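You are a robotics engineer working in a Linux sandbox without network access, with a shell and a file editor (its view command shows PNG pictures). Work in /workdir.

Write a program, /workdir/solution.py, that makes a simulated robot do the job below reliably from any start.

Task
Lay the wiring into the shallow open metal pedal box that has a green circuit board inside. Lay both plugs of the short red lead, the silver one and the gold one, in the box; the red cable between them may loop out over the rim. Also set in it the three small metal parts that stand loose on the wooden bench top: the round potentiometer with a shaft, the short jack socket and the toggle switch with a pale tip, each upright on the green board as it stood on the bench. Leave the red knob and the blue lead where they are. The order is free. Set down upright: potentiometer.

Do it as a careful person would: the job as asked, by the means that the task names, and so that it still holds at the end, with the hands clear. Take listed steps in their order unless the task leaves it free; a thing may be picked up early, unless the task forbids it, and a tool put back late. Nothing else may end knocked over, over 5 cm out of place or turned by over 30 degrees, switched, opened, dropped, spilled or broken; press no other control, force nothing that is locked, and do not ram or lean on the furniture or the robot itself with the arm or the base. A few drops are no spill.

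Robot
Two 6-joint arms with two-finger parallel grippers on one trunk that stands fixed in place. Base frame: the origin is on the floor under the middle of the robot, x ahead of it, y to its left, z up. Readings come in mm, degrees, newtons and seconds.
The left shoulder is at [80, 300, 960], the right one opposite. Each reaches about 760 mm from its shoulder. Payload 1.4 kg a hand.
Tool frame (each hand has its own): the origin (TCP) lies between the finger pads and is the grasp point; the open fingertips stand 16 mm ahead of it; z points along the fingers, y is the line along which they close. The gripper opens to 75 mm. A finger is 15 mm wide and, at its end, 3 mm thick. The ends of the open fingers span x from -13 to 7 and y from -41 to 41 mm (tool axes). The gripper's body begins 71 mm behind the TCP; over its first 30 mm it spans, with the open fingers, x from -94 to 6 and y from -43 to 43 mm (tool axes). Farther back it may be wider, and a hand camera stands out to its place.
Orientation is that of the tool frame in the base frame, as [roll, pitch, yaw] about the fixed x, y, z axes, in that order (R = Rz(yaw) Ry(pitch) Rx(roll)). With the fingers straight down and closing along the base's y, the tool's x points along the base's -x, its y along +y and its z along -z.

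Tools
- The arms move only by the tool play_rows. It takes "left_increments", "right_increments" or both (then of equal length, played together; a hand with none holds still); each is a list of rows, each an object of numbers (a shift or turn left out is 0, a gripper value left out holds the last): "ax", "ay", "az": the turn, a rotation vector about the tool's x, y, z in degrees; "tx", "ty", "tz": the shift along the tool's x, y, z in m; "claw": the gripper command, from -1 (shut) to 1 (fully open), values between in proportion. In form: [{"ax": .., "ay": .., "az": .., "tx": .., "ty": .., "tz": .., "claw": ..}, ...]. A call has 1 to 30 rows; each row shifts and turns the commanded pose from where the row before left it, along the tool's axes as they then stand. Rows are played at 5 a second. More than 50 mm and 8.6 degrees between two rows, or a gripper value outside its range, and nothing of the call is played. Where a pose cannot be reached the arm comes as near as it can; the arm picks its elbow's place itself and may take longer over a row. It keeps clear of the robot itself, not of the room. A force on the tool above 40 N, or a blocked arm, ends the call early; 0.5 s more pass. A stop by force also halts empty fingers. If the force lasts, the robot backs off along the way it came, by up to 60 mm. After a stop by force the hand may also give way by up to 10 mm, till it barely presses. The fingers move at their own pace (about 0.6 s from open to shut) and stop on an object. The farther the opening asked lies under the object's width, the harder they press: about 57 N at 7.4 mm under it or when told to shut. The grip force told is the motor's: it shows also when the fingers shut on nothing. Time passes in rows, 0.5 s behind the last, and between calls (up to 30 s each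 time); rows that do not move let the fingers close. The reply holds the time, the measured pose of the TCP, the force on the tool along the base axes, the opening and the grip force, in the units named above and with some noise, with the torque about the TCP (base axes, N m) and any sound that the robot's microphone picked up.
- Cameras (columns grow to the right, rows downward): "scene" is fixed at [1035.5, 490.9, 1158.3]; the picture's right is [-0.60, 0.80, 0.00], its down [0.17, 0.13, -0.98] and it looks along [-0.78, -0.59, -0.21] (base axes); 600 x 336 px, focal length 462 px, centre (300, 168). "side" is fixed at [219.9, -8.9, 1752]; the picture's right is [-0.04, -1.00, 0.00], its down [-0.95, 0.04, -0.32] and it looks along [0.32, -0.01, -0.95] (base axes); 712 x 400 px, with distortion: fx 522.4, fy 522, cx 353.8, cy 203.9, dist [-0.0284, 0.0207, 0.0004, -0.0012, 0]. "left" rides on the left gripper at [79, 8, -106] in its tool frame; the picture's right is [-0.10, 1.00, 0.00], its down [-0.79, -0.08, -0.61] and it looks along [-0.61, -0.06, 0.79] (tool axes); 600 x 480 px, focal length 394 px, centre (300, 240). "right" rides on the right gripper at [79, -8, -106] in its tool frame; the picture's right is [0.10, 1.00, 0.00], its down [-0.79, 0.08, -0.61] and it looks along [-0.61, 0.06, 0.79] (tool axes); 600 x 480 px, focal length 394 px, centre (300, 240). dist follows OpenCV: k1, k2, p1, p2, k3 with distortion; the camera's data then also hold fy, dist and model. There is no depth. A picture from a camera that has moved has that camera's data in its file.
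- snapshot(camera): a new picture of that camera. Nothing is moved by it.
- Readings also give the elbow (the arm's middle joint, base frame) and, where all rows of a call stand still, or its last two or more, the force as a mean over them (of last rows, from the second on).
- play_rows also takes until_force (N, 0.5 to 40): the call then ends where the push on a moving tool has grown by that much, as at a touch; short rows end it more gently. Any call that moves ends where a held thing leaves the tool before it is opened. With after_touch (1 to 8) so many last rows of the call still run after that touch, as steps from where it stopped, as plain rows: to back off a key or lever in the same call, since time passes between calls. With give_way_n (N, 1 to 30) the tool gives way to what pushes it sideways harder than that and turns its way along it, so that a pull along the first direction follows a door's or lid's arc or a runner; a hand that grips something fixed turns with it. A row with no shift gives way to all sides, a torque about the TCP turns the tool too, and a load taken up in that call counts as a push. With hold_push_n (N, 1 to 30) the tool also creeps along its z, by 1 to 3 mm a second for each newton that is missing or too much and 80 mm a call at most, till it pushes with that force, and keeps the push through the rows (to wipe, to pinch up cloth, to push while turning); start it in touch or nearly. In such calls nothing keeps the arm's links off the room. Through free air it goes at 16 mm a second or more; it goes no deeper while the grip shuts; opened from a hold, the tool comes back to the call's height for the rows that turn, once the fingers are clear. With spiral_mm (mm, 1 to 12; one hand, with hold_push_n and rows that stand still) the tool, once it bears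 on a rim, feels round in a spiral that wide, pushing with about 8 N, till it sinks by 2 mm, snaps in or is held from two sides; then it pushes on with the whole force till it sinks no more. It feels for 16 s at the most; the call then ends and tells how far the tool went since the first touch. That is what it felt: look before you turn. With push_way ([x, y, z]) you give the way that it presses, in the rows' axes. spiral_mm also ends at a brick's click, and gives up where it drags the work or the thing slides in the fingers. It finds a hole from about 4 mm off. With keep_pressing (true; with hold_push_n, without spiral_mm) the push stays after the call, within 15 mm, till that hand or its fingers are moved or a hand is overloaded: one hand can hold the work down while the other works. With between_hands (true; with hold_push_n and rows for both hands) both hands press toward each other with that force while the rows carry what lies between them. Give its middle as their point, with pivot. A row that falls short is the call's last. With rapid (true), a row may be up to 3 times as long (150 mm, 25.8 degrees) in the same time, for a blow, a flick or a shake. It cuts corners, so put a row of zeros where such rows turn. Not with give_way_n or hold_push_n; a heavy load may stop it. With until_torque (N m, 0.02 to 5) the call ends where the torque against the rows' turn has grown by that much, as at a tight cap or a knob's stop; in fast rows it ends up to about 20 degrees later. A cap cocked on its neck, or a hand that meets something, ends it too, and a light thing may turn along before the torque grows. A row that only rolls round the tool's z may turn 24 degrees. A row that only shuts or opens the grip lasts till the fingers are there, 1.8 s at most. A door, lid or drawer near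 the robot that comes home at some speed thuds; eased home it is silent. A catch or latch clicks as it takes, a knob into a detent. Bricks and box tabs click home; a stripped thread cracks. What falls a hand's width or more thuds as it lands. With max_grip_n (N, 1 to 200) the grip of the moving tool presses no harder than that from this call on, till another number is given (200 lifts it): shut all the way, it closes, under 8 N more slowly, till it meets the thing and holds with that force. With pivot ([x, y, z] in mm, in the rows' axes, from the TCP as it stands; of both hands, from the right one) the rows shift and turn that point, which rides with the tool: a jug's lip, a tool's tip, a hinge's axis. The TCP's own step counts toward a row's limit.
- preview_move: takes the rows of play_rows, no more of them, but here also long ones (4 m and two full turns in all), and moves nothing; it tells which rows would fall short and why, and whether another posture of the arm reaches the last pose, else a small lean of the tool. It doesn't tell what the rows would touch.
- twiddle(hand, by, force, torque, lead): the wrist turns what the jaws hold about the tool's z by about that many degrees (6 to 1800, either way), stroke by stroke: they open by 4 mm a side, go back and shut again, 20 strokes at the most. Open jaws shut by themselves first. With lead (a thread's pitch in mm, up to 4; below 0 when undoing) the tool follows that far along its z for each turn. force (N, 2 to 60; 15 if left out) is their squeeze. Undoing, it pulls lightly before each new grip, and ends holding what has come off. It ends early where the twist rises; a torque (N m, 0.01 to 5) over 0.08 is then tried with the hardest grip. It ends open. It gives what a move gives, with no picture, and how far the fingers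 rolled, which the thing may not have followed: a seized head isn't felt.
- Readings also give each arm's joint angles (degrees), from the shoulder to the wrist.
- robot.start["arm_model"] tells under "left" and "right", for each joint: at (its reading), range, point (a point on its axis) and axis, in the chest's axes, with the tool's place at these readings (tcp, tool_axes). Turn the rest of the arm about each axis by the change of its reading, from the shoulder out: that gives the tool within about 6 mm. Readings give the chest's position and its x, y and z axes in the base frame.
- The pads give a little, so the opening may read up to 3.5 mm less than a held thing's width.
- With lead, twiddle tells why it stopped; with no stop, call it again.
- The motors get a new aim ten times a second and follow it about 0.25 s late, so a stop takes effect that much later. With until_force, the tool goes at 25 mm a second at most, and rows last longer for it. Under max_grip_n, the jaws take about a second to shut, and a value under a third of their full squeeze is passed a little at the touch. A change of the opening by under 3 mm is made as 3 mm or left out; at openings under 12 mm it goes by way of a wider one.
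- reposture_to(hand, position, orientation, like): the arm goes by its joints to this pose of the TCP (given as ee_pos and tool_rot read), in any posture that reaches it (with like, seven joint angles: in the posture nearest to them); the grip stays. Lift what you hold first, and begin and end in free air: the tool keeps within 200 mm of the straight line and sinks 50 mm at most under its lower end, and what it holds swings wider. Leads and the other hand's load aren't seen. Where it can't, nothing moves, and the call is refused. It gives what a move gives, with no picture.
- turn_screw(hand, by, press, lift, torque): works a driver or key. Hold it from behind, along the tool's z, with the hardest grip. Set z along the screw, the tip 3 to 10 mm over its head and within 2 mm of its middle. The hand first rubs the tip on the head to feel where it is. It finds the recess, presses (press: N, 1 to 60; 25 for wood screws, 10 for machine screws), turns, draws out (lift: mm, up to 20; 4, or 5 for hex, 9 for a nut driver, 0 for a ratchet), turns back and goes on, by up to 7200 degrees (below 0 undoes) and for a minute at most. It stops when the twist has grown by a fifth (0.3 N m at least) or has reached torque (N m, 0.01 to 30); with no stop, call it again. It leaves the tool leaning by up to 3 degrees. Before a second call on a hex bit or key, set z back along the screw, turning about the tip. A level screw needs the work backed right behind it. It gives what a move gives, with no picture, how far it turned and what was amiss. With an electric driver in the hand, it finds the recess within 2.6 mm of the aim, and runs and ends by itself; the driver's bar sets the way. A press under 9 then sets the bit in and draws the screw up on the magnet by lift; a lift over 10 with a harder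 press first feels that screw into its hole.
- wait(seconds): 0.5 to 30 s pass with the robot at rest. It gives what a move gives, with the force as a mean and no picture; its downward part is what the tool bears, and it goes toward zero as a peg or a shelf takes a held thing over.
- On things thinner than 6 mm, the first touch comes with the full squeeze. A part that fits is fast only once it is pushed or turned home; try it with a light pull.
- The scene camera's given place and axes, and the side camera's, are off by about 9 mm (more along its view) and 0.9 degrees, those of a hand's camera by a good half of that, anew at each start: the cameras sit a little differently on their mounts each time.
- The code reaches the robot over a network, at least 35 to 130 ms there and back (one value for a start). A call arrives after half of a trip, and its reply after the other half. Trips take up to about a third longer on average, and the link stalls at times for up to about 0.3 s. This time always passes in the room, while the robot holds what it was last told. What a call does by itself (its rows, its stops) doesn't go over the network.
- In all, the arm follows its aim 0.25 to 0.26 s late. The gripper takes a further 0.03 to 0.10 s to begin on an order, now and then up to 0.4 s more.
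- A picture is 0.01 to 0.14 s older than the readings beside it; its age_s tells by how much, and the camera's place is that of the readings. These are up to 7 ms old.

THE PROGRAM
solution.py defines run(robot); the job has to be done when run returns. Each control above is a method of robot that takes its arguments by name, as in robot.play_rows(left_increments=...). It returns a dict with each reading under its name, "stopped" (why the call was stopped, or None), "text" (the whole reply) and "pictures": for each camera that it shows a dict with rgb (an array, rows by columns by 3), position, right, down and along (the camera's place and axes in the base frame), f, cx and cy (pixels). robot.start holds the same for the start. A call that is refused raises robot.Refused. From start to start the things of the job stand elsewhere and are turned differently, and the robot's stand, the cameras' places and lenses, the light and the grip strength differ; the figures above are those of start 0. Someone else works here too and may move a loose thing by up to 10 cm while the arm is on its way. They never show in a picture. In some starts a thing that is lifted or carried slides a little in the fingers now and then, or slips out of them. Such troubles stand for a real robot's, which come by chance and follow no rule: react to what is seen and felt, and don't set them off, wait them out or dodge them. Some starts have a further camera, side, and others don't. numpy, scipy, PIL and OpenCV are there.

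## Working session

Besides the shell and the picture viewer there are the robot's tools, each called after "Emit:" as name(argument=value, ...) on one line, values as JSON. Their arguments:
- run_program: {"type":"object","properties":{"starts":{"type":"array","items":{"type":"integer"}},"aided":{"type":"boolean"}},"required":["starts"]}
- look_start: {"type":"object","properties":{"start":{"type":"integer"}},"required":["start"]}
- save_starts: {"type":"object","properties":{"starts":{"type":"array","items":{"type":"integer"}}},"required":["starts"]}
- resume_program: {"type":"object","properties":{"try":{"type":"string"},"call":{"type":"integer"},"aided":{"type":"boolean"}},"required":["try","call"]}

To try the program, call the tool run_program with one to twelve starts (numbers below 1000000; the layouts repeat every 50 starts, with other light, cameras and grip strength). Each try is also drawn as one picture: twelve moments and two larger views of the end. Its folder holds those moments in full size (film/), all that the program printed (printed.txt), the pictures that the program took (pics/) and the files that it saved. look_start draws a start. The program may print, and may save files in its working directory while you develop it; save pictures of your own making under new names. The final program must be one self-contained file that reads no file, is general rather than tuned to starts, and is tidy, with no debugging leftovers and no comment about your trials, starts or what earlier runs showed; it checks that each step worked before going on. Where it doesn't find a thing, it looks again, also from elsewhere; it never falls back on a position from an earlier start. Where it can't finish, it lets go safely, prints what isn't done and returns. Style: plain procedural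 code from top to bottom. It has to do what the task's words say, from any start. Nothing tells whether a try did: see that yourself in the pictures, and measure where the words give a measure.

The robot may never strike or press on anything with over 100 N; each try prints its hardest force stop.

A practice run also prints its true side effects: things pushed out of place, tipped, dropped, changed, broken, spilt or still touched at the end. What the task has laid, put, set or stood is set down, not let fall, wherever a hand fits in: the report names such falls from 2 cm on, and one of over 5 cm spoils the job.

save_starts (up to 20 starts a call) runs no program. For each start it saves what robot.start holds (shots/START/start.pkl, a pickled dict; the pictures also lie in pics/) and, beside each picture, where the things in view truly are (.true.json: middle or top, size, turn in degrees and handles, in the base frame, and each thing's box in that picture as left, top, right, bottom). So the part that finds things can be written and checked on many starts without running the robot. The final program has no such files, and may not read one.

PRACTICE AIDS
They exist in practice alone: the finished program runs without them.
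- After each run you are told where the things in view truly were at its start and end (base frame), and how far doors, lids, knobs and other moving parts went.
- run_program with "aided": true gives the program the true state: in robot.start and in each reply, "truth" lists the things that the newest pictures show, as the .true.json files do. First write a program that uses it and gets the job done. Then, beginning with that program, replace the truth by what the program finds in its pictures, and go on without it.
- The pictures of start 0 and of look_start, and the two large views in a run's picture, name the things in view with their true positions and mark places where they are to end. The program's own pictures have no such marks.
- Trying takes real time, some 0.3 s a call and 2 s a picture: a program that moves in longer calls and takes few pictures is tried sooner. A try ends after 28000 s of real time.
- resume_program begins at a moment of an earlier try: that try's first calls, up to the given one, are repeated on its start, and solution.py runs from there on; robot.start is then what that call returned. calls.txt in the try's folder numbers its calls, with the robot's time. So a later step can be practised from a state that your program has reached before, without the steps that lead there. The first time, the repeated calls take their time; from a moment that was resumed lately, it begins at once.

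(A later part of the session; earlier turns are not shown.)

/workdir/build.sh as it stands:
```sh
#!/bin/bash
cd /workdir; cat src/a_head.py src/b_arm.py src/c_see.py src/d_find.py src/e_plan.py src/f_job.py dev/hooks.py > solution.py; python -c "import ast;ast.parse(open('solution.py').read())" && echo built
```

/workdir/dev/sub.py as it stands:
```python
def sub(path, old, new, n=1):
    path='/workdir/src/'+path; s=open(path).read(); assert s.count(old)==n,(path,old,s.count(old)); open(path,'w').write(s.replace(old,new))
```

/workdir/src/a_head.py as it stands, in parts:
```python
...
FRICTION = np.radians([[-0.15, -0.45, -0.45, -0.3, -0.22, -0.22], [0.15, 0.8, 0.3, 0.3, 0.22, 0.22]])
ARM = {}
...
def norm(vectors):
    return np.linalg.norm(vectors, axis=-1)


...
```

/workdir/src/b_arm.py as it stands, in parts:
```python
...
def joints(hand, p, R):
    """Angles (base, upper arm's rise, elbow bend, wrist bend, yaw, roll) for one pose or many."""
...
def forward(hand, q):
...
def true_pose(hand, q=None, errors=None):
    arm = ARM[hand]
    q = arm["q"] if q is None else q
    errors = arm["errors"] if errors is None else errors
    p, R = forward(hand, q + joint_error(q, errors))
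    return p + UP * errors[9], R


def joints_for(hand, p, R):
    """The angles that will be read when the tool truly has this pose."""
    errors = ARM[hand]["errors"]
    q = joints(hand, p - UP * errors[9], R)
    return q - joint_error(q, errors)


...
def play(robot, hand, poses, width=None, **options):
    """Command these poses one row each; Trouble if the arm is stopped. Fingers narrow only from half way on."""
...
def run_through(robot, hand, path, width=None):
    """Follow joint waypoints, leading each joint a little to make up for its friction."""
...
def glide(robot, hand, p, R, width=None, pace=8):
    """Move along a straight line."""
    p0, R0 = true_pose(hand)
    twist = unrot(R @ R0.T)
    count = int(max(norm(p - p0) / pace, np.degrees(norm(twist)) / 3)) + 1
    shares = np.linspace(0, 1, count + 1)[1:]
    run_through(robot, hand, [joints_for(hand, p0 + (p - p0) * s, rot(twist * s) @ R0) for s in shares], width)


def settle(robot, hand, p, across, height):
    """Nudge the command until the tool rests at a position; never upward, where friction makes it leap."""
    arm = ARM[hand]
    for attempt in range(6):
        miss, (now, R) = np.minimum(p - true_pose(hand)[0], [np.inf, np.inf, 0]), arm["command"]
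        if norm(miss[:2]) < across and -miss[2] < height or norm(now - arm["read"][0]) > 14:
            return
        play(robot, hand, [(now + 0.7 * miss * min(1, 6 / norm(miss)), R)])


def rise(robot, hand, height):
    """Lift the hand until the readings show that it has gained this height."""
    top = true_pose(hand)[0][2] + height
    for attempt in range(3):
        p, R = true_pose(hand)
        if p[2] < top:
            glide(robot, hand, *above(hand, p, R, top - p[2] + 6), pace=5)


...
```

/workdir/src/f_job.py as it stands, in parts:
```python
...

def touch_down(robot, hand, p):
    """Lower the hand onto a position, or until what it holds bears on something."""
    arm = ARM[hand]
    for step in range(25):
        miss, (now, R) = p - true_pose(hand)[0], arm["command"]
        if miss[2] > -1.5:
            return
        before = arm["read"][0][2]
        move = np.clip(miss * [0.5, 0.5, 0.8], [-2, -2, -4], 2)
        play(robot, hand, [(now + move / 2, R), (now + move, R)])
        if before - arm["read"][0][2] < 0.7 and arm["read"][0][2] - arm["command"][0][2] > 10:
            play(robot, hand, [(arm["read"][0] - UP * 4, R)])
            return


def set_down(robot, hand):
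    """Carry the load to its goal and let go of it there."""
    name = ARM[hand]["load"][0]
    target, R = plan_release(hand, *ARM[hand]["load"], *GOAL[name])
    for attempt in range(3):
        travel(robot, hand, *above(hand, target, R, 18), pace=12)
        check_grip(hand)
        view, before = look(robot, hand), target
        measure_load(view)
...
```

```bash
cd /workdir && cat src/e_plan.py dev/hooks.py dev/sum.py; ls dev runs
```

```text
# ---------------------------------------------------------------- planning

def surface(name, p, u):
    """Points all over a thing."""
    side = unit(np.cross(u, [0.6, 0.7, 0.4]))
    ring = level(np.arange(0, 360, 45)) @ [side, np.cross(u, side), u]
    return np.vstack([p + z * u + radius * ring for low, high, radius, _ in THINGS[name]["shape"]
                      for z in np.linspace(low, high, int((high - low) / 8) + 2)])


def obstacles(without=None):
    """Points on the box and on all known things but one."""
    p, R = WORLD["box"]
    edge = np.array([[a, b] for a in np.linspace(-1, 1, 19) for b in (-1, 1)])
    walls = [np.c_[RIM[:2] * sides, np.full(len(edge), z)] for sides in (edge, edge[:, ::-1]) for z in (14, RIM[2])]
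    points = p + np.vstack(walls + [POSTS + 3 * level(angle) for angle in (0, 90, 180, 270)]) @ R.T
    return np.vstack([points] + [surface(name, *SEEN[name]) for name in SEEN if name != without])


def beside(points, p, u, first, last):
    """Level distance of points from the stretch of the line p + s * u between two values of s."""
    offset = points - p
    along = np.clip((offset * u).sum(-1), first, last)
    return norm((offset - along[..., None] * u)[..., :2])


def hand_room(p, R, width, points):
    """Distance from the hand at each of many poses to the nearest of the points."""
    local = np.float32(points - p[:, None]) @ np.float32(R)
    x, y, z = np.moveaxis(local, -1, 0)
    back = np.interp(z, [-71, -48, -28, -3, 16], [-94, -90, -50, -25, -8])
    thickness = np.interp(z, [-50, -40, -3, 16], [32, 27, 8, 3])
    fingers = np.max([x - 7 - 40 * ramp(-z, 100, 20), 0.7 * (back - x),
                      0.9 * (abs(y) - width / 2 - thickness), z - TIP[2]], axis=0)
    return np.minimum(fingers, norm(local - CAMERA) - 17).min(1)


def distance_to(name, p, u, points):
    along = (points - p) @ u
    aside = norm(points - p - along[..., None] * u)
    return np.min([np.max([low - along, along - high, aside - radius], axis=0)
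                   for low, high, radius, _ in THINGS[name]["shape"]], axis=0)


def lift_over(hand, p, R, width):
    """How far each of many poses has to rise for the hand and its load to clear the known things."""
    lifts, load = np.zeros(len(p)), ARM[hand]["load"]
    if "box" in WORLD and lowest(p, R).min() < BENCH + 120:
        points = obstacles(load and load[0])
        for lift in range(0, 100, 4):
            room = hand_room(p + UP * lift, R, width, points)
            if load:
                room = np.minimum(room, distance_to(*load, (points - UP * lift - p[:, None]) @ R).min(1))
            lifts[room < 9] = lift + 4
    return lifts


def plan_hand(hand, name, target, in_hand, width, misfit):
    """The pose of least cost that brings a point of the hand to a target: (cost, position, axes)."""
    swivel, tilt, lean = np.mgrid[-72:73:4, 24:59:2, -10:11:5].reshape(3, -1)
    R = tool_axes(heading(target - ARM[hand]["base"]) + swivel, tilt, lean)
    p = target - R @ in_hand
    reach = slack(hand, p, R)
    cost = misfit(R, tilt) + 0.04 * abs(swivel) + 0.2 * abs(lean) + 0.3 * np.maximum(14 - reach, 0)
    cost[(reach < 2) | ((p + R @ CAMERA)[:, 2] < BENCH + 33)] = np.inf
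    best = np.argsort(cost)[:700]
    room = hand_room(p[best], R[best], width, obstacles(name))
    cost = cost[best] + np.maximum(9 - room, 0) + 4 * np.maximum(3 - room, 0)
    if cost.min() == np.inf:
        raise Trouble(f"the {hand} arm does not reach {np.round(target)}")
    return cost.min(), p[best[cost.argmin()]], R[best[cost.argmin()]]


def pad(name):
    """The point of the fingers that goes to a thing's grip point: their very end for low things."""
    return PAD_END if THINGS[name]["grip"] < 20 else PAD


def grip_point(name):
    p, u = SEEN[name]
    return p + u * THINGS[name]["grip"]


def plan_grasp(hand, name, wanted_tilt):
    """Axes and opening of the hand for gripping a thing across its axis, from a side not yet tried."""
    u = SEEN[name][1]

    def misfit(R, tilt):
        skew = abs(angle_between(R[:, :, 1], u) - 90)
        again = sum(np.maximum(28 - angle_between(R[:, :, 1], way), 0) for way in GRIPS[name])
        return skew * (0.1 + skew / 50 if name in PLUGS else 2) + 0.03 * (tilt - wanted_tilt) ** 2 + 0.2 * again

    plans = []
    for spare, penalty in ((22, 0), (15, 3), (9, 8)):
        width = THINGS[name]["width"] + spare
        cost, _, R = plan_hand(hand, name, grip_point(name), pad(name), width, misfit)
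        plans.append((cost + penalty, R, width))
    return min(plans, key=lambda plan: plan[0])[1:]


def plan_release(hand, name, origin, axis, p, u):
    """The pose of the hand that gives the thing in it the pose (p, u)."""
    now = true_pose(hand)[1]

    def misfit(R, _):
        return (0.05 if name in PLUGS else 0.2) * angle_between(R @ axis, u) ** 2 + 0.02 * angle_between(R[:, :, 1], now[:, 1])

    return plan_hand(hand, name, p, origin, THINGS[name]["width"] + 10, misfit)[1:]


def plan_tilt(hand, name, p, u):
    """The tilt at which to grip a thing so that the hand can give it the pose (p, u)."""
    def misfit(R, tilt):
        return 0.02 * (tilt - 36) ** 2 + abs(angle_between(R[:, :, 1], u) - 90)

    R = plan_hand(hand, name, p + u * THINGS[name]["grip"], pad(name), THINGS[name]["width"] + 10, misfit)[2]
    return angle_between(R[:, 2], -UP)


def layout_gaps(poses):
    """For arrangements of the five things, how far each may be off before it meets something or leaves the board."""
    box, R = WORLD["box"]
    posts = box + POSTS @ R.T
    radius = {name: THINGS[name]["shape"][0][2] for name in PARTS}

    def inset(points, outline):
        return (outline[:2] - abs((points - box) @ R)[..., :2]).min(-1)

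    def left_of_silver(points):
        return np.cross(way, points - silver)[..., 2]

    (silver, way), (p, u) = (poses[plug] for plug in PLUGS)
    gaps = [-left_of_silver(p + s * u) - room for s, room in ((-46, 7), (-20, 14), (0, 19), (20, 14), (50, 14))]
    for name, other in itertools.combinations(PARTS, 2):
        gaps.append(norm((poses[name][0] - poses[other][0])[..., :2]) - radius[name] - radius[other])
    for name in PARTS:
        p = poses[name][0]
        gaps += [inset(p, BOARD) - radius[name] + 4, left_of_silver(p)]
        gaps += [norm((p - post)[..., :2]) - radius[name] - 2.5 for post in posts]
        gaps.append(beside(p, silver + 28 * way, way @ turn(-42), 0, 70) - radius[name] - 8)
    for plug in PLUGS:
        p, u = poses[plug]
        gaps += [inset(p + s * u, BOARD) + 1 for s in (-15, 10)]
        gaps += [inset(p - 46 * u, RIM) - 2, inset(p + 20 * u, RIM) - 6]
        for post in posts:
            gaps += [beside(post, p, u, -3, 6) - 14, beside(post, p, u, -17, 17) - 9, beside(post, p, u, -46, 70) - 5]
        for name in PARTS:
            part = poses[name][0]
            gaps += [beside(part, p, u, -12, 2) - THINGS[name]["room"], beside(part, p, u, -46, 80) - radius[name] - 5]
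    return np.array(np.broadcast_arrays(*gaps))


def layout_cost(names, genes):
    """Poses and cost of arrangements; the genes are a place on the board and a heading for each thing."""
    box, R = WORLD["box"]
    poses = dict(SEEN)
    cost = 0
    for name, gene in zip(names, np.moveaxis(genes, 1, 0)):
        p = box + gene[:, :2] @ R[:, :2].T + UP * BOARD[2]
        if name in PLUGS:
            poses[name] = p + UP * (PLUG_RADIUS + 1), level(gene[:, 2])
            axes = tool_axes(gene[:, 2], 46)
            cost += np.maximum(22 - slack("right", p + UP * 32 - axes @ PAD_END, axes), 0) ** 2 / 100
            cost += ((gene[:, 2] - 8) / 35) ** 2
        else:
            poses[name] = p, np.tile(UP, (len(p), 1))
            cost += np.maximum(norm((p - ARM["left"]["base"])[:, :2]) - 620, 0) ** 2 / 2000
    cost += (angle_between(*(poses[plug][1] for plug in PLUGS)) / 22) ** 2
    return poses, cost + (np.logaddexp(0, (5 - layout_gaps(poses)) / 2) ** 2).sum(0)


def plan_layout(movable=None):
    """Poses on the board for the things outside the box and for `movable`, with the least gap they leave.

    It is the best arrangement of several populations that are evolved side by side.
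    """
    names = [name for name in THINGS if name == movable or name not in SEEN or over_box(SEEN[name][0]) < 0]
    if not names:
        return {}, np.inf
    spread = np.r_[BOARD[:2], 50]
    genes = RANDOM.uniform(-1, 1, (16, 100, len(names), 3)) * spread
    for generation in range(70):
        poses, cost = layout_cost(names, genes.reshape(-1, len(names), 3))
        best = np.argsort(cost.reshape(16, -1), axis=1)[:, :10].repeat(10, axis=1)
        changes = RANDOM.normal(size=genes.shape) * (RANDOM.random(genes.shape) < 0.3)
        genes = genes[np.arange(16)[:, None], best] + changes * spread * 0.6 * 0.945 ** generation
    layout = {name: (poses[name][0][cost.argmin()], poses[name][1][cost.argmin()]) for name in names}
    return layout, layout_gaps(SEEN | layout).min()


# ---- dev hooks
import pickle, time, sys
LOG=[]
def note(*a):
    with open('notes.txt','a') as f: print('[%d]'%(len(LOG)-1),*[round(float(x),2) if isinstance(x,(float,np.floating)) else x for x in a],file=f)
np.set_printoptions(precision=1,suppress=True,linewidth=200)
NAMES={'jack':'spare jack','potentiometer':'potentiometer','toggle':'spare toggle','silver plug':'red lead silver plug','gold plug':'red lead gold plug'}
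class Spy:
    def __init__(s,r): s.r=r; s.start=r.start; s.Refused=r.Refused; s.truth=r.start.get('truth'); s.n=0; s.t=0; s.box=None
    def __getattr__(s,k):
        f=getattr(s.r,k)
        def g(**kw):
            r=f(**kw); s.n+=1; s.t=r.get('t',s.t)
            if k=='snapshot' and r.get('truth'):
                s.truth=r['truth']
                for t in s.truth:
                    if t['name']=='open pedal chassis': s.box=t
            if k=='snapshot' and kw['camera'] in ARM:
                h=kw['camera']; pic=dict(r['pictures'][h]); pic['png']=cv2.imencode('.png',pic.pop('rgb'))[1]
                fr=sys._getframe(1); tags=[]
                while fr and len(tags)<5: tags.append(fr.f_code.co_name); fr=fr.f_back
                LOG.append(dict(h=h,pic=pic,n=s.n,t=s.t,truth=r.get('truth'),box=s.box,arm={a:([] if a=="sightings" else b) for a,b in ARM[h].items()},world=pickle.loads(pickle.dumps({a:b for a,b in WORLD.items() if a!='patterns'})),seen=dict(SEEN),placed=list(PLACED),tag=tags))
            if k=='play_rows':
                if 'sound' in r['text']: note('SOUND',[l for l in r['text'].split('\n') if 'sound' in l])
                if r['stopped']: note('STOPPED',s.n,r['stopped'])
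            return r
        return g
SPY=[]
def err(robot,name,p,u):
    robot=SPY[0]
    T={t['name']:t for t in robot.truth or []}; t=T.get(NAMES[name]); b=robot.box
    if t is None or b is None or p is None: return ''
    bp,R=WORLD['box']; c=bp+R@turn(-b['yaw'])@(np.array(t['centre'])-b['centre']+[0,0,20])
    mid=p+u*{'jack':8,'potentiometer':15,'toggle':20}.get(name,-12)
    return '| err %s tilt %s yaw %s'%(mid-c,t.get('tilt'),t.get('yaw'))
PLAYS=[]
_play=play
def play(robot,hand,poses,width=None,**o):
    q0=ARM[hand]['q']; c0=joints(hand,*ARM[hand]['command'])
    try: _play(robot,hand,poses,width,**o)
    finally: PLAYS.append(dict(h=hand,n=robot.n,q0=q0,c0=c0,cmd=np.array([joints(hand,*x) for x in poses]),q1=ARM[hand]['q'],width=ARM[hand]['width'],load=ARM[hand]['load'],who=[sys._getframe(i).f_code.co_name for i in (1,2,3)]))
_run=run
def run(robot):
    robot=Spy(robot); SPY.append(robot); t0=time.process_time()
    try: _run(robot)
    finally:
        note('END',robot.t,robot.n,'cpu',time.process_time()-t0,PLACED); pickle.dump(LOG,open('log.pkl','wb')); pickle.dump(PLAYS,open('plays.pkl','wb'))
import glob,re,sys,numpy as np
for f in sorted(sum([glob.glob('/workdir/runs/%s*/notes.txt'%a) for a in sys.argv[1:]],[])):
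    L=open(f).read().split('\n'); print('==',f.split('/')[-2],[l for l in L if 'END' in l][0][:40])
    print('   closed',[l.split()[2] for l in L if ' closed ' in l],'| grasp z',[l.split()[-1][:-1] for l in L if 'at grasp' in l],'| touched z',[l.split()[-1][:-1] for l in L if 'touched' in l])
    print('   placed err',[re.search(r'err (\[.*?\])',l)[1] for l in L if '   truth' in l and 'err' in l],'gaps',[l.split()[2] for l in L if ' layout ' in l])
    for l in L:
        if re.search('TROUBLE|SOUND|STOPPED',l): print('   ',l[:140])
dev:
box0.py
boxfits.pkl
crop.py
e2.py
e3.py
e4.py
e5.py
e6.py
e7.py
e8.py
e9.py
ends.py
fault.py
hooks.py
kin.py
lib0.py
m0.py
mont.py
off.py
pics.py
reach.py
show.py
sub.py
sum.py
t1.py
t10.py
t11.py
t12.py
t13.py
t14.py
t15.py
t16.py
t17.py
t18.py
t19.py
t2.py
t20.py
t21.py
t22.py
t23.py
t24.py
t25.py
t26.py
t27.py
t3.py
t4.py
t5.py
t6.py
t7.py
t8.py
t9.py
t_arm.py
t_box.py
t_cal.py
t_col.py
truths.py
vis0.py

runs:
003_start0
004_start0
005_start0
005_start14
005_start22
006_start0
007_start0
008_start0
009_start0
010_start0
011_start0
012_start0
013_start0
014_start1
014_start2
014_start3
014_start4
014_start5
014_start6
015_start0
015_start1
015_start3
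015_start6
016_start10
016_start11
016_start12
016_start13
016_start14
016_start15
016_start16
016_start17
016_start3
016_start5
016_start8
016_start9
017_start10
017_start11
017_start15
017_start16
017_start8
017_start9
018_start18
018_start20
018_start21
018_start22
018_start23
018_start24
019_start25
019_start26
019_start27
019_start29
019_start50
019_start52
020_start30
020_start31
020_start32
021_start30
021_start80
022_start30
022_start51
022_start53
022_start54
022_start56
022_start75
023_start30
023_start54
023_start58
023_start59
023_start60
023_start75
```

```bash
cd /workdir && python dev/sum.py 022 023; cat dev/t26.py; cat dev/t27.py; cat runs/023_start58/notes.txt | cut -c1-170 | sed -n 1,140p
```

```text
== 022_start30 [74] END 336.5 243 cpu 28.42 ['jack', 'p
   closed ['0.0', '16.4', '16.1', '15.8', '7.8', '4.7', '6.5', '13.9', '13.6'] | grasp z ['-2.3', '-0.8', '-0.7', '-0.8', '-3.1', '0.1', '', '0.2', '0.3', '-0.1'] | touched z ['0.7', '0.9', '0.4', '1.4', '1.5']
   placed err ['[-1.6 -1.3 -0.5]', '[ 0.8 -1.9 -1.5]', '[ 2.1 -2.4 -1.5]', '[-0.3 -0.4  0. ]', '[ 1.8 -1.8 -1. ]'] gaps ['6.6', '6.8', '6.8', '6.9', '6.6', '6.7', '4.7', '4.7', '4.2']
    [15] TROUBLE the fingers got no proper hold of the jack
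    [20] TROUBLE the fingers got no proper hold of the jack
    [26] TROUBLE the fingers got no proper hold of the jack
    [32] TROUBLE the fingers got no proper hold of the jack
== 022_start51 [46] END 210.5 144 cpu 20.02 ['jack', 'p
   closed ['8.0', '4.8', '6.6', '14.1', '13.6'] | grasp z ['-1.1', '-1.2', '-1.7', '0.6', '1.2'] | touched z ['1.3', '1.2', '0.5', '0.9', '1.4']
   placed err ['[ 0.7 -0.5 -3.5]', '[ 1.2 -1.4 -2.5]', '[ 1.2  0.3 -1.5]', '[ 1.  -1.8 -1. ]', '[ 0.5 -1.2 -2. ]'] gaps ['6.7', '6.5', '5.6', '5.4', '5.5']
== 022_start53 [47] END 210.4 149 cpu 20.55 ['jack', 'p
   closed ['8.0', '4.6', '6.8', '13.7', '13.7'] | grasp z ['', '-0.3', '0.3', '-0.5', '0.5'] | touched z ['0.4', '-0.1', '0.3', '0.3', '0.6']
   placed err ['[ 0.2 -0.9 -1.5]', '[ 1.5 -1.8 -0.5]', '[ 3.  -2.6 -0.5]', '[-1.2  0.4  0. ]', '[ 0.9 -1.  -2. ]'] gaps ['5.7', '5.7', '5.8', '5.8', '5.1']
== 022_start54 [63] END 292.1 195 cpu 25.61 ['jack', 'p
   closed ['16.0', '16.2', '0.0', '8.0', '5.0', '6.5', '14.1', '13.7'] | grasp z ['-2.9', '-3.1', '-3.1', '-3.1', '-2.8', '-1.9', '-0.9', '0.4', '-1.2', '0.9'] | touched z ['0.5', '0.6', '-1.5', '0.9', '0.5']
   placed err ['[ 0.5  1.  -0.5]', '[ 4.  -2.5 -0.5]', '[-0.8 -2.8 -4.5]', '[-0.5 -1.8  0. ]', '[1.7 0.4 0. ]'] gaps ['6.6', '6.6', '6.8', '6.7', '6.5', '3.3', '3.1', '2.8']
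    [16] TROUBLE the fingers got no proper hold of the jack
    [22] TROUBLE the fingers got no proper hold of the jack
    [26] TROUBLE the fingers got no proper hold of the jack
== 022_start56 [49] END 227.9 156 cpu 20.69 ['jack', 'p
   closed ['7.8', '4.8', '6.2', '13.6', '13.9'] | grasp z ['-0.4', '1.1', '0.6', '0.9', '-0.7', '-0.6'] | touched z ['0.3', '0.4', '0.1', '0.7', '0.3']
   placed err ['[-0.1 -0.1 -0.5]', '[ 1.4 -0.3 -0.5]', '[ 3.  -5.9 -1.5]', '[0.3 1.8 0. ]', '[ 3.1 -0.4 -1. ]'] gaps ['6.8', '6.9', '6.9', '3.9', '3.2']
== 022_start75 [117] END 466.4 314 cpu 39.52 ['potentio
   closed ['7.9', '5.0', '6.3', '0.0', '0.0', '0.0', '13.5', '13.9'] | grasp z ['', '0.8', '-0.2', '-3.3', '-0.5', '-3.1', '0.6', '-2.8', '', '4.2', '4.2', '3.8'] | touched z ['0.9', '1.4', '-1.6', '1.2', '']
   placed err ['[ 0.8 -2.6 -0.5]', '[-0.9 -1.9 -0.5]', '[-2.5  0.3 -0.5]', '[ 1.7 -0.4  0. ]', '[ 7.2 -2.2 -1. ]'] gaps ['5.9', '6.1', '4.2', '4.8', '4.8', '5.1', '4.6', '4.0']
    [56] TROUBLE the toggle is not to be found
    [71] TROUBLE the fingers got no proper hold of the toggle
    [81] TROUBLE the fingers got no proper hold of the toggle
    [98] TROUBLE the fingers got no proper hold of the toggle
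== 023_start30 [48] END 216.6 151 cpu 18.21 ['jack', 'p
   closed ['8.1', '4.7', '6.5', '13.9', '13.9'] | grasp z ['1.1', '1.2', '-0.9', '0.1', '0.7', '0.5'] | touched z ['0.2', '-0.2', '0.7', '0.9', '1.4']
   placed err ['[ 3.2 -2.9 -0.5]', '[ 2.8 -3.  -0.5]', '[ 4.1 -4.4 -2.5]', '[-0.9 -3.6  0. ]', '[ 2.7  1.5 -1. ]'] gaps ['6.7', '4.8', '3.2', '3.7', '1.1']
== 023_start54 [52] END 237.6 166 cpu 18.29 ['jack', 'p
   closed ['8.0', '4.8', '6.3', '13.7', '13.7'] | grasp z ['-0.3', '-0.2', '-4.3', '-2.4', '', '1.5', '2.9'] | touched z ['0.6', '0.7', '0.8', '', '0.8']
   placed err ['[ 3.7 -2.2 -0.5]', '[ 5.3 -2.3 -1.5]', '[ 2.1 -4.1 -4.5]', '[-1.  -1.7 -1. ]', '[ 3.8 -0.8 -1. ]'] gaps ['6.6', '6.8', '1.2', '1.0', '1.4']
== 023_start58 [64] END 282.5 190 cpu 21.01 ['jack', 'p
   closed ['16.2', '7.8', '4.6', '12.8', '6.5', '13.6', '13.4'] | grasp z ['-3.1', '-3.6', '0.4', '-1.3', '-7.9', '-2.1', '0.7', '0.7'] | touched z ['1.2', '0.4', '1.2', '0.6', '1.3']
   placed err ['[-1.4  1.  -0.5]', '[ 1.4  0.1 -0.5]', '[ 2.7 -0.2 -0.5]', '[-0.1 -0.1  0. ]', '[ 0.6  5.3 -1. ]'] gaps ['6.3', '6.2', '6.2', '6.3', '6.3', '6.2', '2.8']
    [20] TROUBLE the fingers got no proper hold of the jack
    [37] TROUBLE the fingers got no proper hold of the toggle
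== 023_start59 [48] END 212.5 148 cpu 17.72 ['jack', 'p
   closed ['7.7', '4.5', '6.7', '14.1', '13.8'] | grasp z ['0.8', '', '0.9', '-0.9', '1.3'] | touched z ['0.1', '-0.3', '', '', '0.7']
   placed err ['[ 1.6 -0.6 -1.5]', '[ 3.  -0.1 -0.5]', '[ 3.1 -2.5 -0.5]', '[-0.3  1.1  0. ]', '[-1.   1.7 -1. ]'] gaps ['6.5', '6.6', '6.6', '4.9', '3.6']
== 023_start60 [56] END 246.3 165 cpu 18.73 ['jack', 'p
   closed ['7.9', '4.6', '6.3', '14.2', '13.9'] | grasp z ['0.9', '1.1', '-2.4', '0.3', '0.2'] | touched z ['1.1', '1.2', '0.9', '0.5', '1.3']
   placed err ['[ 3.4 -2.7 -2.5]', '[ 2.3 -0.2 -1.5]', '[ 3.3 -0.5 -1.5]', '[-1.5 -1.3  0. ]', '[1. 0. 0.]'] gaps ['5.1', '5.1', '5.0', '4.2', '2.1']
== 023_start75 [58] END 274.4 199 cpu 21.72 ['jack', 'p
   closed ['7.9', '4.6', '6.3', '13.9', '13.5', '13.5'] | grasp z ['', '-2.7', '', '-1.2', '0.3', '', '1.8', '', ''] | touched z ['1.3', '2.2', '1.4', '1.3', '0.2', '0.9']
   placed err ['[ 0.5  0.8 -0.5]', '[-0.5 -0.3 -0.5]', '[ 2.6 -4.8 -1.5]', '[1.1 2.9 0. ]', '[-1.6 -1.8  0.1]', '[-0.5  1.1 -1. ]'] gaps ['6.2', '5.8', '5.7', '4.1', '3.4', '2.3']
    [48] TROUBLE the box is no longer where it was
exec(open('/workdir/dev/off.py').read())
run=sys.argv[1]; P=pickle.load(open('runs/%s/plays.pkl'%run,'rb')); L=load(run); a,b=int(sys.argv[2]),int(sys.argv[3]); h=L[a]['h']; ARM[h]=L[a]['arm']
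f=lambda q: forward(h,q)[0]; r=lambda v:np.round(np.degrees(v[:4]),2).tolist()
for x in P:
    if L[a]['n']<=x['n']<=L[b]['n']+2:
        print(x['n'],x['who'][1 if x['who'][0]=='run_through' else 0],len(x['cmd']),'cmd-read0',f(x['cmd'][-1])-f(x['q0']),'moved',f(x['q1'])-f(x['q0']),'dq',r(x['q1']-x['q0']),'lead',r(x['cmd'][-1]-x['q1']))
exec(open('/workdir/dev/off.py').read())
np.set_printoptions(precision=2)
def sim(c0,cmd,q0,F,bias,tau,delay=0.15,dt=0.05):
    q=q0; T=len(cmd)*0.2+0.5+0.06; ts=np.arange(len(cmd)+1)*0.2; c=np.r_[c0,cmd]
    for u in np.interp(np.arange(0,T,dt)-delay,ts,c):
        e=u-q-bias; q+=(e-max(-F,min(F,e)))*(1-np.exp(-dt/tau))
    return q
for d in sys.argv[1:]:
    P=pickle.load(open('runs/%s/plays.pkl'%d,'rb'))
    for h in ('left',):
        X=[x for x in P if x['h']==h and (x['who'][0]!='run_through' or x['who'][1]=='glide') and np.degrees(x['q1'][1])<85]
        for j in range(4):
            def res(v): return [sim(np.degrees(x['c0'][j]),np.degrees(x['cmd'][:,j]),np.degrees(x['q0'][j]),*v)-np.degrees(x['q1'][j]) for x in X]
            f=least_squares(res,[0.3,0,0.3],bounds=([0,-2,0.03],[2,2,3]),loss='soft_l1',f_scale=0.1)
            print(d,h,'joint',j,'F,bias,tau',f.x,'n',len(X),'resid',np.percentile(abs(f.fun),[50,90,100]))
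[4] calibrated right 4 5 [-1.7 -2.6 -0.6] [ 0.  -0.7 -0.9 -1.4 -2.2  0.8  0.1  0.   0.6  3.7  0.1  0.  -0. ] 1.23
[9] calibrated left 4 5 [ 2.6  2.3 10.6] [ 0.5 -1.1 -0.1  1.5  2.  -2.  -0.4  0.   0.3  7.8 -0.3  0.2  0.1] 1.23
[9] ===== jack 45.5 25
[10] survey [587.4 200.5 860. ] toggle [479.1 125.7 858.1] 0.25 | err [-187.5  -33.9   -1.9] tilt 0 yaw 157.0
[10] survey [587.4 200.5 860. ] potentiometer [481.7 120.9 859.2] 0.45 | err [-0.5  4.9 -0.8] tilt 0 yaw -150.0
[11] locate potentiometer 0 [479.7 116.5 859.8] [0. 0. 1.] 0.61 | err [-2.5  0.5 -0.2] tilt 0 yaw -150.0
[11] survey [587.4 200.5 860. ] jack [645.4 342.4 859.8] 0.66 | err [-2.8  4.  -0.2] tilt 0 yaw -114.0
[12] locate jack 0 [643.6 344.9 859.2] [0. 0. 1.] 0.76 | err [-4.6  6.5 -0.8] tilt 0 yaw -114.0
[13] survey [420, 200, 860.0] toggle [468.8 126.1 860.9] 0.29 | err [-197.8  -33.4    0.9] tilt 0 yaw 157.0
[14] locate toggle 0 [549.9  95.4 860.9] [0. 0. 1.] 0.2 | err [-116.7  -64.2    0.9] tilt 0 yaw 157.0
[15] locate toggle 25 [472.5 123.6 861. ] [0. 0. 1.] 0.18 | err [-194.1  -36.     1. ] tilt 0 yaw 157.0
[16] locate toggle -25 [432.6   2.6 859. ] [0. 0. 1.] 0.28 | err [-234.1 -157.    -1. ] tilt 0 yaw 157.0
[17] survey [630, 200, 860.0] toggle [662.8 166.4 859.6] 0.58 | err [-3.8  6.9 -0.4] tilt 0 yaw 157.0
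[18] locate toggle 0 [667.9 159.9 856.1] [0. 0. 1.] 0.61 | err [ 1.3  0.3 -3.9] tilt 0 yaw 157.0
[18] layout 6.3 [567.2  27.6 887.5] 0
[18] grasp jack tilt 36 36 az 4 w 31.5
[19] track jack [ 2.1 -1.2 -0.8] 0.73 | err [-2.5  5.4 -1.5] tilt 0 yaw -114.0
[19] at grasp [ 0.4  0.4 -3.1]
[20] track jack [ 0.4 -0.8 -1.6] 0.64 | err [-2.   4.6 -3.1] tilt 0 yaw -114.0
[20] closed 16.2 [ 7.9  0.  23. ]
[20] TROUBLE the fingers got no proper hold of the jack
[21] box 66 True [-0.8 -1.5  0.9] [-0.4  0.2 -0.1]
[21] ===== jack 91.4 56
[22] locate jack 0 [643.9 346.2 859.2] [0. 0. 1.] 0.76 | err [-3.   7.5 -0.8] tilt 0 yaw -113.0
[22] layout 6.2 [566.2  25.7 887.5] 0
[22] grasp jack tilt 36 36 az 33 w 31.5
[23] track jack [ 0.9 -2.7 -1.3] 0.75 | err [-2.2  4.8 -2.1] tilt 0 yaw -113.0
[23] at grasp [-1.3  0.2 -3.6]
[24] track jack [-0.  -0.1 -0.6] 0.7 | err [-2.2  4.8 -2.7] tilt 0 yaw -113.0
[24] closed 7.8 [14.   0.  26.2]
[25] load jack 1 [ 0.4 -0.2  1.2] [-0.  0.  1.] 1 0.63 7.8 | err [-1.5 -1.2  0.3] tilt 1 yaw -174.0
[25] box 47 True [-1.6 -0.5  0.8] [-0.8 -1.  -0.4]
[25] release jack tilt 36 az -29 miss 1
[25] touched [ 1.9 -1.1  1.2]
[26] load jack 1 [-0.1  0.3 -0.1] [0. 0. 1.] 1 0.53 7.8 | err [ 1.1  0.5 -0.5] tilt 1 yaw -174.0
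[26]    truth | err [-1.4  1.  -0.5] tilt 1 yaw -174.0
[27] box 64 True [2.7 3.  0.2] [-0.5  0.2  0.6]
[27] inspect jack 0 [ 1.7 -1.  -0. ] 0.75 | err [ 0.3 -0.  -0.5] tilt 0 yaw -174.0
[27] ===== potentiometer 123.4 77
[28] locate potentiometer 0 [480.4 118.8 859.6] [0. 0. 1.] 0.59 | err [-1.9  2.  -0.4] tilt 0 yaw -150.0
[28] layout 6.2 [595.6  55.6 887.5] 0
[28] grasp potentiometer tilt 36 36 az -23 w 28
[29] track potentiometer [ 0.1 -1.5  0.9] 0.63 | err [-1.7  0.5  0.5] tilt 0 yaw -150.0
[29] at grasp [-0.3 -1.1  0.4]
[30] track potentiometer [-1.4 -2.3 -1. ] 0.62 | err [-3.2 -1.8 -0.5] tilt 0 yaw -150.0
[30] closed 4.6 [16.9  0.  35.3]
[31] load potentiometer 1 [ 1.8 -0.1  1.1] [-0. -0.  1.] 2 0.6 4.6 | err [-1.4 -2.9 -1.4] tilt 2 yaw -149.0
[31] box 49 True [-1.7 -2.8 -0.5] [-0.3 -0.2 -0.2]
[31] release potentiometer tilt 36 az -25 miss 2
[31] touched [-0.6 -0.   0.4]
[32] load potentiometer 1 [-0.3  0.2  0.2] [-0. -0.  1.] 0 0.51 4.6 | err [ 0.2  0.2 -0.5] tilt 1 yaw -149.0
[32]    truth | err [ 1.4  0.1 -0.5] tilt 1 yaw -149.0
[33] box 45 True [ 0.2  0.8 -1.2] [-2.1 -1.6 -0.4]
[33] inspect jack 0 [ 0.5 -0.8  0.1] 0.76 | err [ 0.8 -0.8 -0.4] tilt 0 yaw -174.0
[33] inspect potentiometer 0 [-0.4 -0.8 -0.3] 0.6 | err [ 1.  -0.7 -0.8] tilt 0 yaw -149.0
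[33] ===== toggle 147.2 94
[34] locate toggle 0 [664.  164.2 859.9] [0. 0. 1.] 0.63 | err [-2.3  6.3 -0.1] tilt 0 yaw 157.0
[34] layout 6.3 [563.2  55.9 887.5] 0
[34] grasp toggle tilt 38 40 az -13 w 29.5
[35] track toggle [ 3.9 -2.4 -2.7] 0.63 | err [ 1.6  3.9 -2.9] tilt 0 yaw 157.0
[35] grasp toggle tilt 38 40 az -13 w 29.5
[36] track toggle [ 0.6 -1.5 -0.5] 0.63 | err [ 2.2  2.4 -3.3] tilt 0 yaw 157.0
[36] at grasp [ 1.   0.4 -1.3]
[37] track toggle [-2.1 -0.7  1. ] 0.6 | err [ 0.1  1.7 -2.3] tilt 0 yaw 157.0
[37] closed 12.8 [17.  -0.  31.8]
[37] TROUBLE the fingers got no proper hold of the toggle
[38] box 43 True [ 0.6 -0.1 -0.7] [-2.2 -1.6  0. ]
[38] inspect jack 0 [ 0.5 -0.4  0.1] 0.75 | err [ 1.3 -1.2 -0.3] tilt 0 yaw -174.0
[38] inspect potentiometer 0 [ 0.4 -0.1  0.3] 0.59 | err [ 1.4 -0.7 -0.6] tilt 0 yaw -149.0
[38] ===== toggle 168.0 110
[39] locate toggle 0 [665.5 165.8 859.7] [0. 0. 1.] 0.62 | err [-1.3  5.9 -0.3] tilt 0 yaw 166.0
[39] layout 6.3 [564.1  56.  887.5] 0
[39] grasp toggle tilt 38 42 az 15 w 29.5
[40] track toggle [ 1.9 -2.7 -1.3] 0.64 | err [ 0.6  3.2 -1.7] tilt 0 yaw 166.0
[40] at grasp [ 0.3  1.  -7.9]
[41] track toggle [-2.  -0.3  2.1] 0.6 | err [-1.4  2.9  0.4] tilt 0 yaw 166.0
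[41] at grasp [-1.1  0.9 -2.1]
[42] track toggle [ 1.3  0.2 -0.8] 0.62 | err [-0.1  3.1 -0.3] tilt 0 yaw 166.0
[42] closed 6.5 [20.   0.  35.9]
[43] load toggle 1 [0.2 0.8 3.4] [-0. -0.  1.] 2 0.51 6.3 | err [ 2.  -1.  -0.9] tilt 1 yaw 137.0
[43] box 46 True [-0.5  0.4  0.4] [-0.5 -0.2  0.4]
[43] release toggle tilt 44 az -6 miss 2
[43] touched [0.4 0.8 1.2]
[44] load toggle 1 [-0.3 -0.3 -0. ] [-0. -0.  1.] 1 0.48 6.3 | err [ 3.2  0.  -0.2] tilt 1 yaw 149.0
[44]    truth | err [ 2.7 -0.2 -0.5] tilt 1 yaw 149.0
[45] box 35 True [-0.2  3.1 -0.3] [-1.9 -0.9 -0.4]
[45] inspect jack 0 [ 0.4 -0.5 -0.2] 0.75 | err [ 1.7 -1.6 -0.5] tilt 0 yaw -174.0
[45] inspect potentiometer 0 [ 0.2 -0.9 -0.4] 0.46 | err [ 1.6 -1.6 -0.9] tilt 0 yaw -149.0
[45] inspect toggle 0 [-0.3 -2.1 -0.6] 0.63 | err [ 1.4 -2.4 -1.1] tilt 0 yaw 149.0
[45] ===== silver plug 206.7 136
[46] survey [ 585.9 -137.1  860. ] gold plug None 0 
[46] survey [ 585.9 -137.1  860. ] silver plug [ 530.8 -126.7  866.9] 0.52 | err [ 3.  -3.6  0.1] tilt 90 yaw -90.0
[47] locate silver plug 0 [ 532.9 -125.1  864.1] [1. 0. 0.] 0.61 | err [ 5.1 -1.9 -2.9] tilt 90 yaw -90.0
[48] survey [420, -200, 860.0] gold plug [ 530.6 -189.7  867.8] 0.61 | err [ 2.5 -6.5  1.1] tilt 90 yaw 90.0
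[49] locate gold plug 0 [ 532.7 -188.1  866.8] [ 1.  0. -0.] 0.65 | err [ 4.6 -4.9 -0. ] tilt 90 yaw 90.0
[49] layout 6.2 [604.   24.3 896. ] 32
[49] grasp silver plug tilt 44 44 az 0 w 37
[50] track silver plug [ 0.6 -0.2  3.6] 0.39 | err [ 5.7 -2.   0.8] tilt 90 yaw -90.0
[50] at grasp [ 0.1 -1.3  0.7]
[51] track silver plug [-0.9 -1.7 -0.4] 0.45 | err [ 4.8 -3.7  0.6] tilt 90 yaw -90.0
[51] closed 13.6 [ 8.5 -0.  11.6]
[52] load silver plug 1 [0.8 1.1 0.1] [0.9 0.5 0. ] 1 0.4 13.6 | err [1.2 1.2 0.6] tilt 87 yaw 172.0
[52] box 30 True [2.1 1.7 0.2] [-0.   0.2  0.3]
[52] release silver plug tilt 46 az 31 miss 1
[52] touched [-0.5 -0.7  0.6]
[53] load silver plug 1 [ 0.5  0.1 -0.1] [ 0.9  0.5 -0. ] 0 0.39 13.6 | err [-0.9 -0.8  0.4] tilt 89 yaw 138.0
[53]    truth | err [-0.1 -0.1  0. ] tilt 89 yaw 138.0
[54] box 37 True [-1.  -2.4 -0.1] [0.6 0.  0.3]
[54] inspect jack 0 [-1.7  2.3 -0. ] 0.66 | err [-0.   0.7 -0.5] tilt 0 yaw -174.0
[54] inspect potentiometer 0 [-1.6  2.4 -0.1] 0.51 | err [ 0.   0.9 -1. ] tilt 0 yaw -149.0
[54] inspect toggle 0 [-1.4  2.9  0.5] 0.53 | err [ 0.1  0.5 -0.6] tilt 0 yaw 149.0
[54] inspect silver plug 0 [-3.3 -5.8 -1.2] 0.55 | err [-0.1  0.1 -0.9] tilt 90 yaw -63.0
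[54] ===== gold plug 240.5 161
[55] locate gold plug 0 None None 0 
[56] locate gold plug 25 None None 0 
[57] locate gold plug -25 None None 0 
[58] survey [ 587.  -137.7  860. ] gold plug [639.4 -53.5 866.7] 0.69 | err [-1.5 -1.1 -1.1] tilt 90 yaw -52.0
[59] locate gold plug 0 [639.9 -53.3 867.3] [ 0.8  0.6 -0. ] 0.73 | err [-0.9 -0.9 -0.4] tilt 90 yaw -52.0
[59] layout 2.8 [620.5   1.2 896. ] 32
[59] grasp gold plug tilt 44 46 az 52 w 37
[60] track gold plug [2.3 0.3 0.6] 0.57 | err [ 1.4 -0.7  0.1] tilt 90 yaw -52.0
[60] at grasp [ 0.3 -0.5  0.7]
[61] track gold plug [-0.9  0.3 -0.7] 0.45 | err [ 0.6 -0.5 -0.6] tilt 90 yaw -52.0
[61] closed 13.4 [ 6.1  0.  12.2]
[62] load gold plug 1 [0.2 0.9 0.7] [0.8 0.6 0. ] 2 0.37 13.4 | err [-2.   1.2  1.6] tilt 88 yaw -62.0
[62] box 9 True [ -9.2 -10.5   6.9] [ -8.7   5.7 -18.9]
[62] release gold plug tilt 48 az 32 miss 3
[62] touched [-1.1 -3.   1.3]
[63] load gold plug 1 [-0.2 -0.2 -0.7] [ 0.8  0.6 -0. ] 1 0.45 13.4 | err [-1.2  1.5 -0.2] tilt 88 yaw -65.0
[63]    truth | err [ 0.6  5.3 -1. ] tilt 88 yaw -65.0
[64] box 30 True [ 0.1 -0.2  0.5] [0.3 0.1 0. ]
[64] inspect jack 0 [0.5 0.4 0.2] 0.66 | err [ 0.5  1.1 -0.3] tilt 0 yaw -174.0
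[64] inspect potentiometer 0 [0.3 0.8 0.2] 0.52 | err [ 0.4  1.7 -0.8] tilt 0 yaw -149.0
[64] inspect toggle 0 [ 0.3  0.3 -0.1] 0.57 | err [ 0.3  0.9 -0.6] tilt 0 yaw 149.0
[64] inspect silver plug 0 [ 0.3 -1.2 -0.1] 0.54 | err [ 1.6  0.7 -1.2] tilt 90 yaw 135.0
[64] inspect gold plug 0 [-2.9 -2.7 -1.5] 0.55 | err [ 1.9  1.3 -1.3] tilt 90 yaw 111.0
[64] END 282.5 190 cpu 21.01 ['jack', 'potentiometer', 'toggle', 'silver plug', 'gold plug']
```

```bash
cd /workdir && for a in "19 20" "23 24" "36 37" "40 41" "41 42" "62 63"; do echo "-- $a"; python dev/t26.py 023_start58 $a; done; for a in 023_start54 023_start75; do grep -n "at grasp\|touched\|closed" runs/$a/notes.txt; done
```

```text
-- 19 20
46 glide 8 cmd-read0 [  1.5   0.9 -38.1] moved [  1.1   0.5 -28.6] dq [0.05, -3.28, -0.44, -0.56] lead [0.04, -1.3, -0.58, 0.13]
47 settle 1 cmd-read0 [ -0.5  -0.  -13.5] moved [ 1.3 -0.5 -4.5] dq [-0.06, -0.5, 0.13, -0.63] lead [0.07, -0.65, 0.5, -0.3]
48 settle 1 cmd-read0 [ -3.8   0.3 -11.2] moved [-2.3  0.2 -6.3] dq [0.03, -0.04, 1.13, -0.66] lead [0.04, -0.09, 0.79, -0.55]
50 set_fingers 4 cmd-read0 [-1.3  0.1 -4. ] moved [-1.8 -1.2 -2.4] dq [-0.11, 0.06, 0.47, -0.01] lead [0.16, -0.06, 0.32, -0.53]
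51 set_fingers 4 cmd-read0 [ 0.5  1.4 -1. ] moved [-0.   0.5  0.2] dq [0.06, -0.0, -0.05, 0.05] lead [0.1, 0.0, 0.37, -0.58]
-- 23 24
61 glide 8 cmd-read0 [ -3.2  -3.7 -44.6] moved [ -2.4  -2.2 -37.1] dq [-0.2, -3.54, 0.46, -0.57] lead [-0.13, -0.71, 0.09, -0.06]
62 settle 1 cmd-read0 [-1.2 -1.5 -9. ] moved [-1.8  0.2 -5.8] dq [-0.01, -0.0, 1.15, -0.72] lead [-0.12, -0.58, -0.48, 0.21]
64 set_fingers 4 cmd-read0 [ 1.3 -1.7  2.6] moved [ 2.4 -0.4  5.4] dq [-0.03, 0.06, -0.87, 0.3] lead [-0.08, -0.06, 0.39, -0.09]
65 glide 3 cmd-read0 [ 1.4 -1.2 19.9] moved [-1.2 -0.5  8.6] dq [-0.06, 1.43, 0.98, -0.26] lead [-0.02, 0.74, -0.7, 0.22]
-- 36 37
101 glide 8 cmd-read0 [ -1.4  -2.3 -42.9] moved [ -0.4  -1.6 -34.7] dq [-0.16, -4.49, -2.37, 1.47] lead [-0.16, -0.42, 0.8, -0.67]
102 settle 1 cmd-read0 [ -1.6  -0.4 -12.2] moved [ 0.3  0.8 -7. ] dq [0.07, 0.01, 1.61, -1.59] lead [-0.21, -0.16, 0.59, -0.21]
104 set_fingers 4 cmd-read0 [-1.7 -1.2 -3.5] moved [-1.4  0.2 -2.2] dq [-0.04, -0.17, -0.08, 0.42] lead [-0.17, 0.17, 0.67, -0.64]
105 set_fingers 4 cmd-read0 [-0.5 -1.4 -3.1] moved [ 0.6 -0.6  0.3] dq [-0.05, 0.0, 0.03, -0.24] lead [-0.12, -0.0, 0.64, -0.4]
-- 40 41
115 glide 8 cmd-read0 [  1.6  -4.6 -39.4] moved [  3.3  -2.2 -31.4] dq [-0.16, -4.03, -1.5, -0.42] lead [-0.32, -0.78, -0.08, 0.18]
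116 settle 1 cmd-read0 [ -3.6  -2.9 -11.7] moved [ -2.6   0.2 -14.5] dq [-0.05, -0.32, 2.15, -1.36] lead [-0.38, 0.4, 0.26, -0.06]
118 glide 5 cmd-read0 [-2.4 -2.5 32.5] moved [-1.1 -0.6 32.1] dq [-0.09, 0.83, -5.27, 5.11] lead [-0.28, -0.03, -0.21, 0.42]
119 glide 5 cmd-read0 [ -1.6  -1.8 -24.1] moved [ -2.4   0.2 -24.3] dq [-0.08, 0.18, 5.33, -3.95] lead [-0.2, -0.29, -0.49, 0.05]
-- 41 42
118 glide 5 cmd-read0 [-2.4 -2.5 32.5] moved [-1.1 -0.6 32.1] dq [-0.09, 0.83, -5.27, 5.11] lead [-0.28, -0.03, -0.21, 0.42]
119 glide 5 cmd-read0 [ -1.6  -1.8 -24.1] moved [ -2.4   0.2 -24.3] dq [-0.08, 0.18, 5.33, -3.95] lead [-0.2, -0.29, -0.49, 0.05]
121 set_fingers 4 cmd-read0 [ 1.  -2.1  3.2] moved [ 1.6 -0.7  2. ] dq [-0.07, 0.03, -0.12, -0.36] lead [-0.13, -0.03, -0.37, 0.41]
122 glide 3 cmd-read0 [ 1.2 -2.  23.8] moved [ 0.8  0.2 10.4] dq [0.07, 0.74, -0.59, 0.51] lead [-0.2, 1.36, 0.22, -0.19]
-- 62 63
182 glide 2 cmd-read0 [1.6 7.5 7.6] moved [-1.8  1.4 -4.7] dq [2.14, 0.54, 1.43, -0.68] lead [0.42, 0.35, -1.1, -0.43]
183 glide 3 cmd-read0 [ 3.4  6.1 -3.3] moved [ 0.9  0.1 -3.7] dq [0.03, -0.11, 0.75, -1.08] lead [0.39, -0.62, -0.71, -0.83]
184 touch_down 2 cmd-read0 [ 3.1  8.  -2. ] moved [ 0.1  1.2 -1.7] dq [0.1, -0.35, -0.31, 0.06] lead [0.46, -0.79, -0.79, -1.03]
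186 set_fingers 4 cmd-read0 [3.7 7.1 8. ] moved [0.6 4.  3. ] dq [0.41, 0.09, -0.13, -0.5] lead [0.06, -0.09, -0.66, -0.53]
187 glide 7 cmd-read0 [ 3.5  3.2 44.2] moved [ 3.6  2.6 32.5] dq [0.04, 2.64, -0.56, -0.2] lead [0.01, 1.16, 0.11, -0.08]
17:[17] at grasp [-0.5 -0.7 -0.3]
19:[18] closed 8.0 [16.4  0.  24.7]
23:[19] touched [-0.8  0.6  0.6]
33:[23] at grasp [ 0.2 -0.3 -0.2]
35:[24] closed 4.8 [18.4 -0.  32.1]
39:[25] touched [-0.2  1.   0.7]
52:[30] at grasp [-0.5  0.7 -4.3]
54:[31] at grasp [-0.1  0.2 -2.4]
56:[32] closed 6.3 [18.2  0.  36.2]
60:[33] touched [-1.3  1.   0.8]
76:[40] at grasp [-0.9  0.6 -0. ]
78:[41] closed 13.7 [ 4.9 -0.  12.6]
82:[42] touched [-0.7 -0.   1. ]
97:[47] at grasp [ 0.6 -0.3  1.5]
99:[48] at grasp [1.2 0.2 2.9]
101:[49] closed 13.7 [ 7.  -0.  12.5]
105:[50] touched [-1.2 -0.5  0.8]
14:[15] at grasp [-0.8  1.1 -1. ]
16:[16] closed 7.9 [14.8  0.  24.2]
20:[17] touched [ 1.3 -1.5  1.3]
30:[21] at grasp [-0.   0.9 -2.7]
32:[22] closed 4.6 [24.6  0.  25.4]
36:[23] touched [ 0.1 -0.1  2.2]
47:[27] at grasp [-0.2 -0.1  1. ]
49:[28] at grasp [-0.8  0.7 -1.2]
51:[29] closed 6.3 [21.5  0.  32. ]
55:[30] touched [-1.   0.9  1.4]
72:[37] at grasp [ 0.3 -0.4  0.3]
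74:[38] closed 13.9 [ 7.  0. 11.]
78:[39] touched [-0.9 -1.1  1.3]
93:[44] at grasp [ 0.4 -0.4  1. ]
95:[45] at grasp [-0.   0.3  1.8]
97:[46] closed 13.5 [ 5.7  0.  11.9]
104:[49] touched [ 1.2 -0.3  0.2]
117:[53] at grasp [1.9 0.5 2. ]
119:[54] at grasp [ 0.7 -0.7  2. ]
121:[55] closed 13.5 [ 6.8  0.  12.9]
125:[56] touched [ 0.3 -1.5  0.9]
```

```bash
cd /workdir && cp -r src src_023 && python - <<'P'
exec(open('dev/sub.py').read())
s=open('src/b_arm.py').read()
a=s.index('def settle('); b=s.index('def rise(')
s=s[:a]+'''def nudge(robot, hand, shift):
    """Shift the tool a little by base, shoulder and wrist; the elbow, which moves by fits, is left alone."""
    q, used = ARM[hand]["q"], np.eye(6)[[0, 1, 3]]
    slopes = [(forward(hand, q + joint / 1000)[0] - forward(hand, q)[0]) * 1000 for joint in used]
    step = np.linalg.solve(np.transpose(slopes), shift) @ used
    lead = joints(hand, *ARM[hand]["command"]) - q
    lead = np.where(step > 0.001, np.maximum(lead, 0.7 * FRICTION[1]), lead)
    lead = np.where(step < -0.001, np.minimum(lead, 0.7 * FRICTION[0]), lead)
    play(robot, hand, [forward(hand, q + lead + step * share) for share in (0.5, 1, 1)])


def settle(robot, hand, p, across, height):
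    """Nudge the tool until it rests at a position, within these bounds."""
    arm = ARM[hand]
    for attempt in range(6):
        miss = p - true_pose(hand)[0]
        miss *= abs(miss) > np.array([across, across, height]) * [0.7, 0.7, 1]
        if norm(miss[:2]) < across and not miss[2] or norm(arm["command"][0] - arm["read"][0]) > 16:
            return
        nudge(robot, hand, np.clip(0.8 * miss, -4, 4))


'''+s[b:]
s=s.replace("shares = np.linspace(0, 1, count + 1)[1:]\n    run_through(robot, hand, [joints_for(hand, p0","shares = np.minimum(np.arange(1, count + 3) / count, 1)\n    run_through(robot, hand, [joints_for(hand, p0")
open('src/b_arm.py','w').write(s)
s=open('src/f_job.py').read()
a=s.index('def touch_down('); b=s.index('def set_down(')
s=s[:a]+'''def touch_down(robot, hand, p):
    """Lower the hand onto a position, or until what it holds bears on something."""
    arm = ARM[hand]
    for step in range(25):
        miss, before = p - true_pose(hand)[0], arm["read"][0][2]
        if miss[2] > -1.5:
            return
        nudge(robot, hand, np.clip(miss * (abs(miss) > 1) * [0.6, 0.6, 0.8], [-2, -2, -4], 2))
        if before - arm["read"][0][2] < 0.7 and arm["read"][0][2] - arm["command"][0][2] > 12:
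            return


'''+s[b:]
open('src/f_job.py','w').write(s)
P
cat dev/sub.py; grep -n "shares = " src/b_arm.py; ./build.sh
```

```text
def sub(path, old, new, n=1):
    path='/workdir/src/'+path; s=open(path).read(); assert s.count(old)==n,(path,old,s.count(old)); open(path,'w').write(s.replace(old,new))
147:    shares = np.linspace(0, 1, int(1.25 * times[-1]) + 3)[1:]
157:    shares = np.minimum(np.arange(1, count + 3) / count, 1)
built
```

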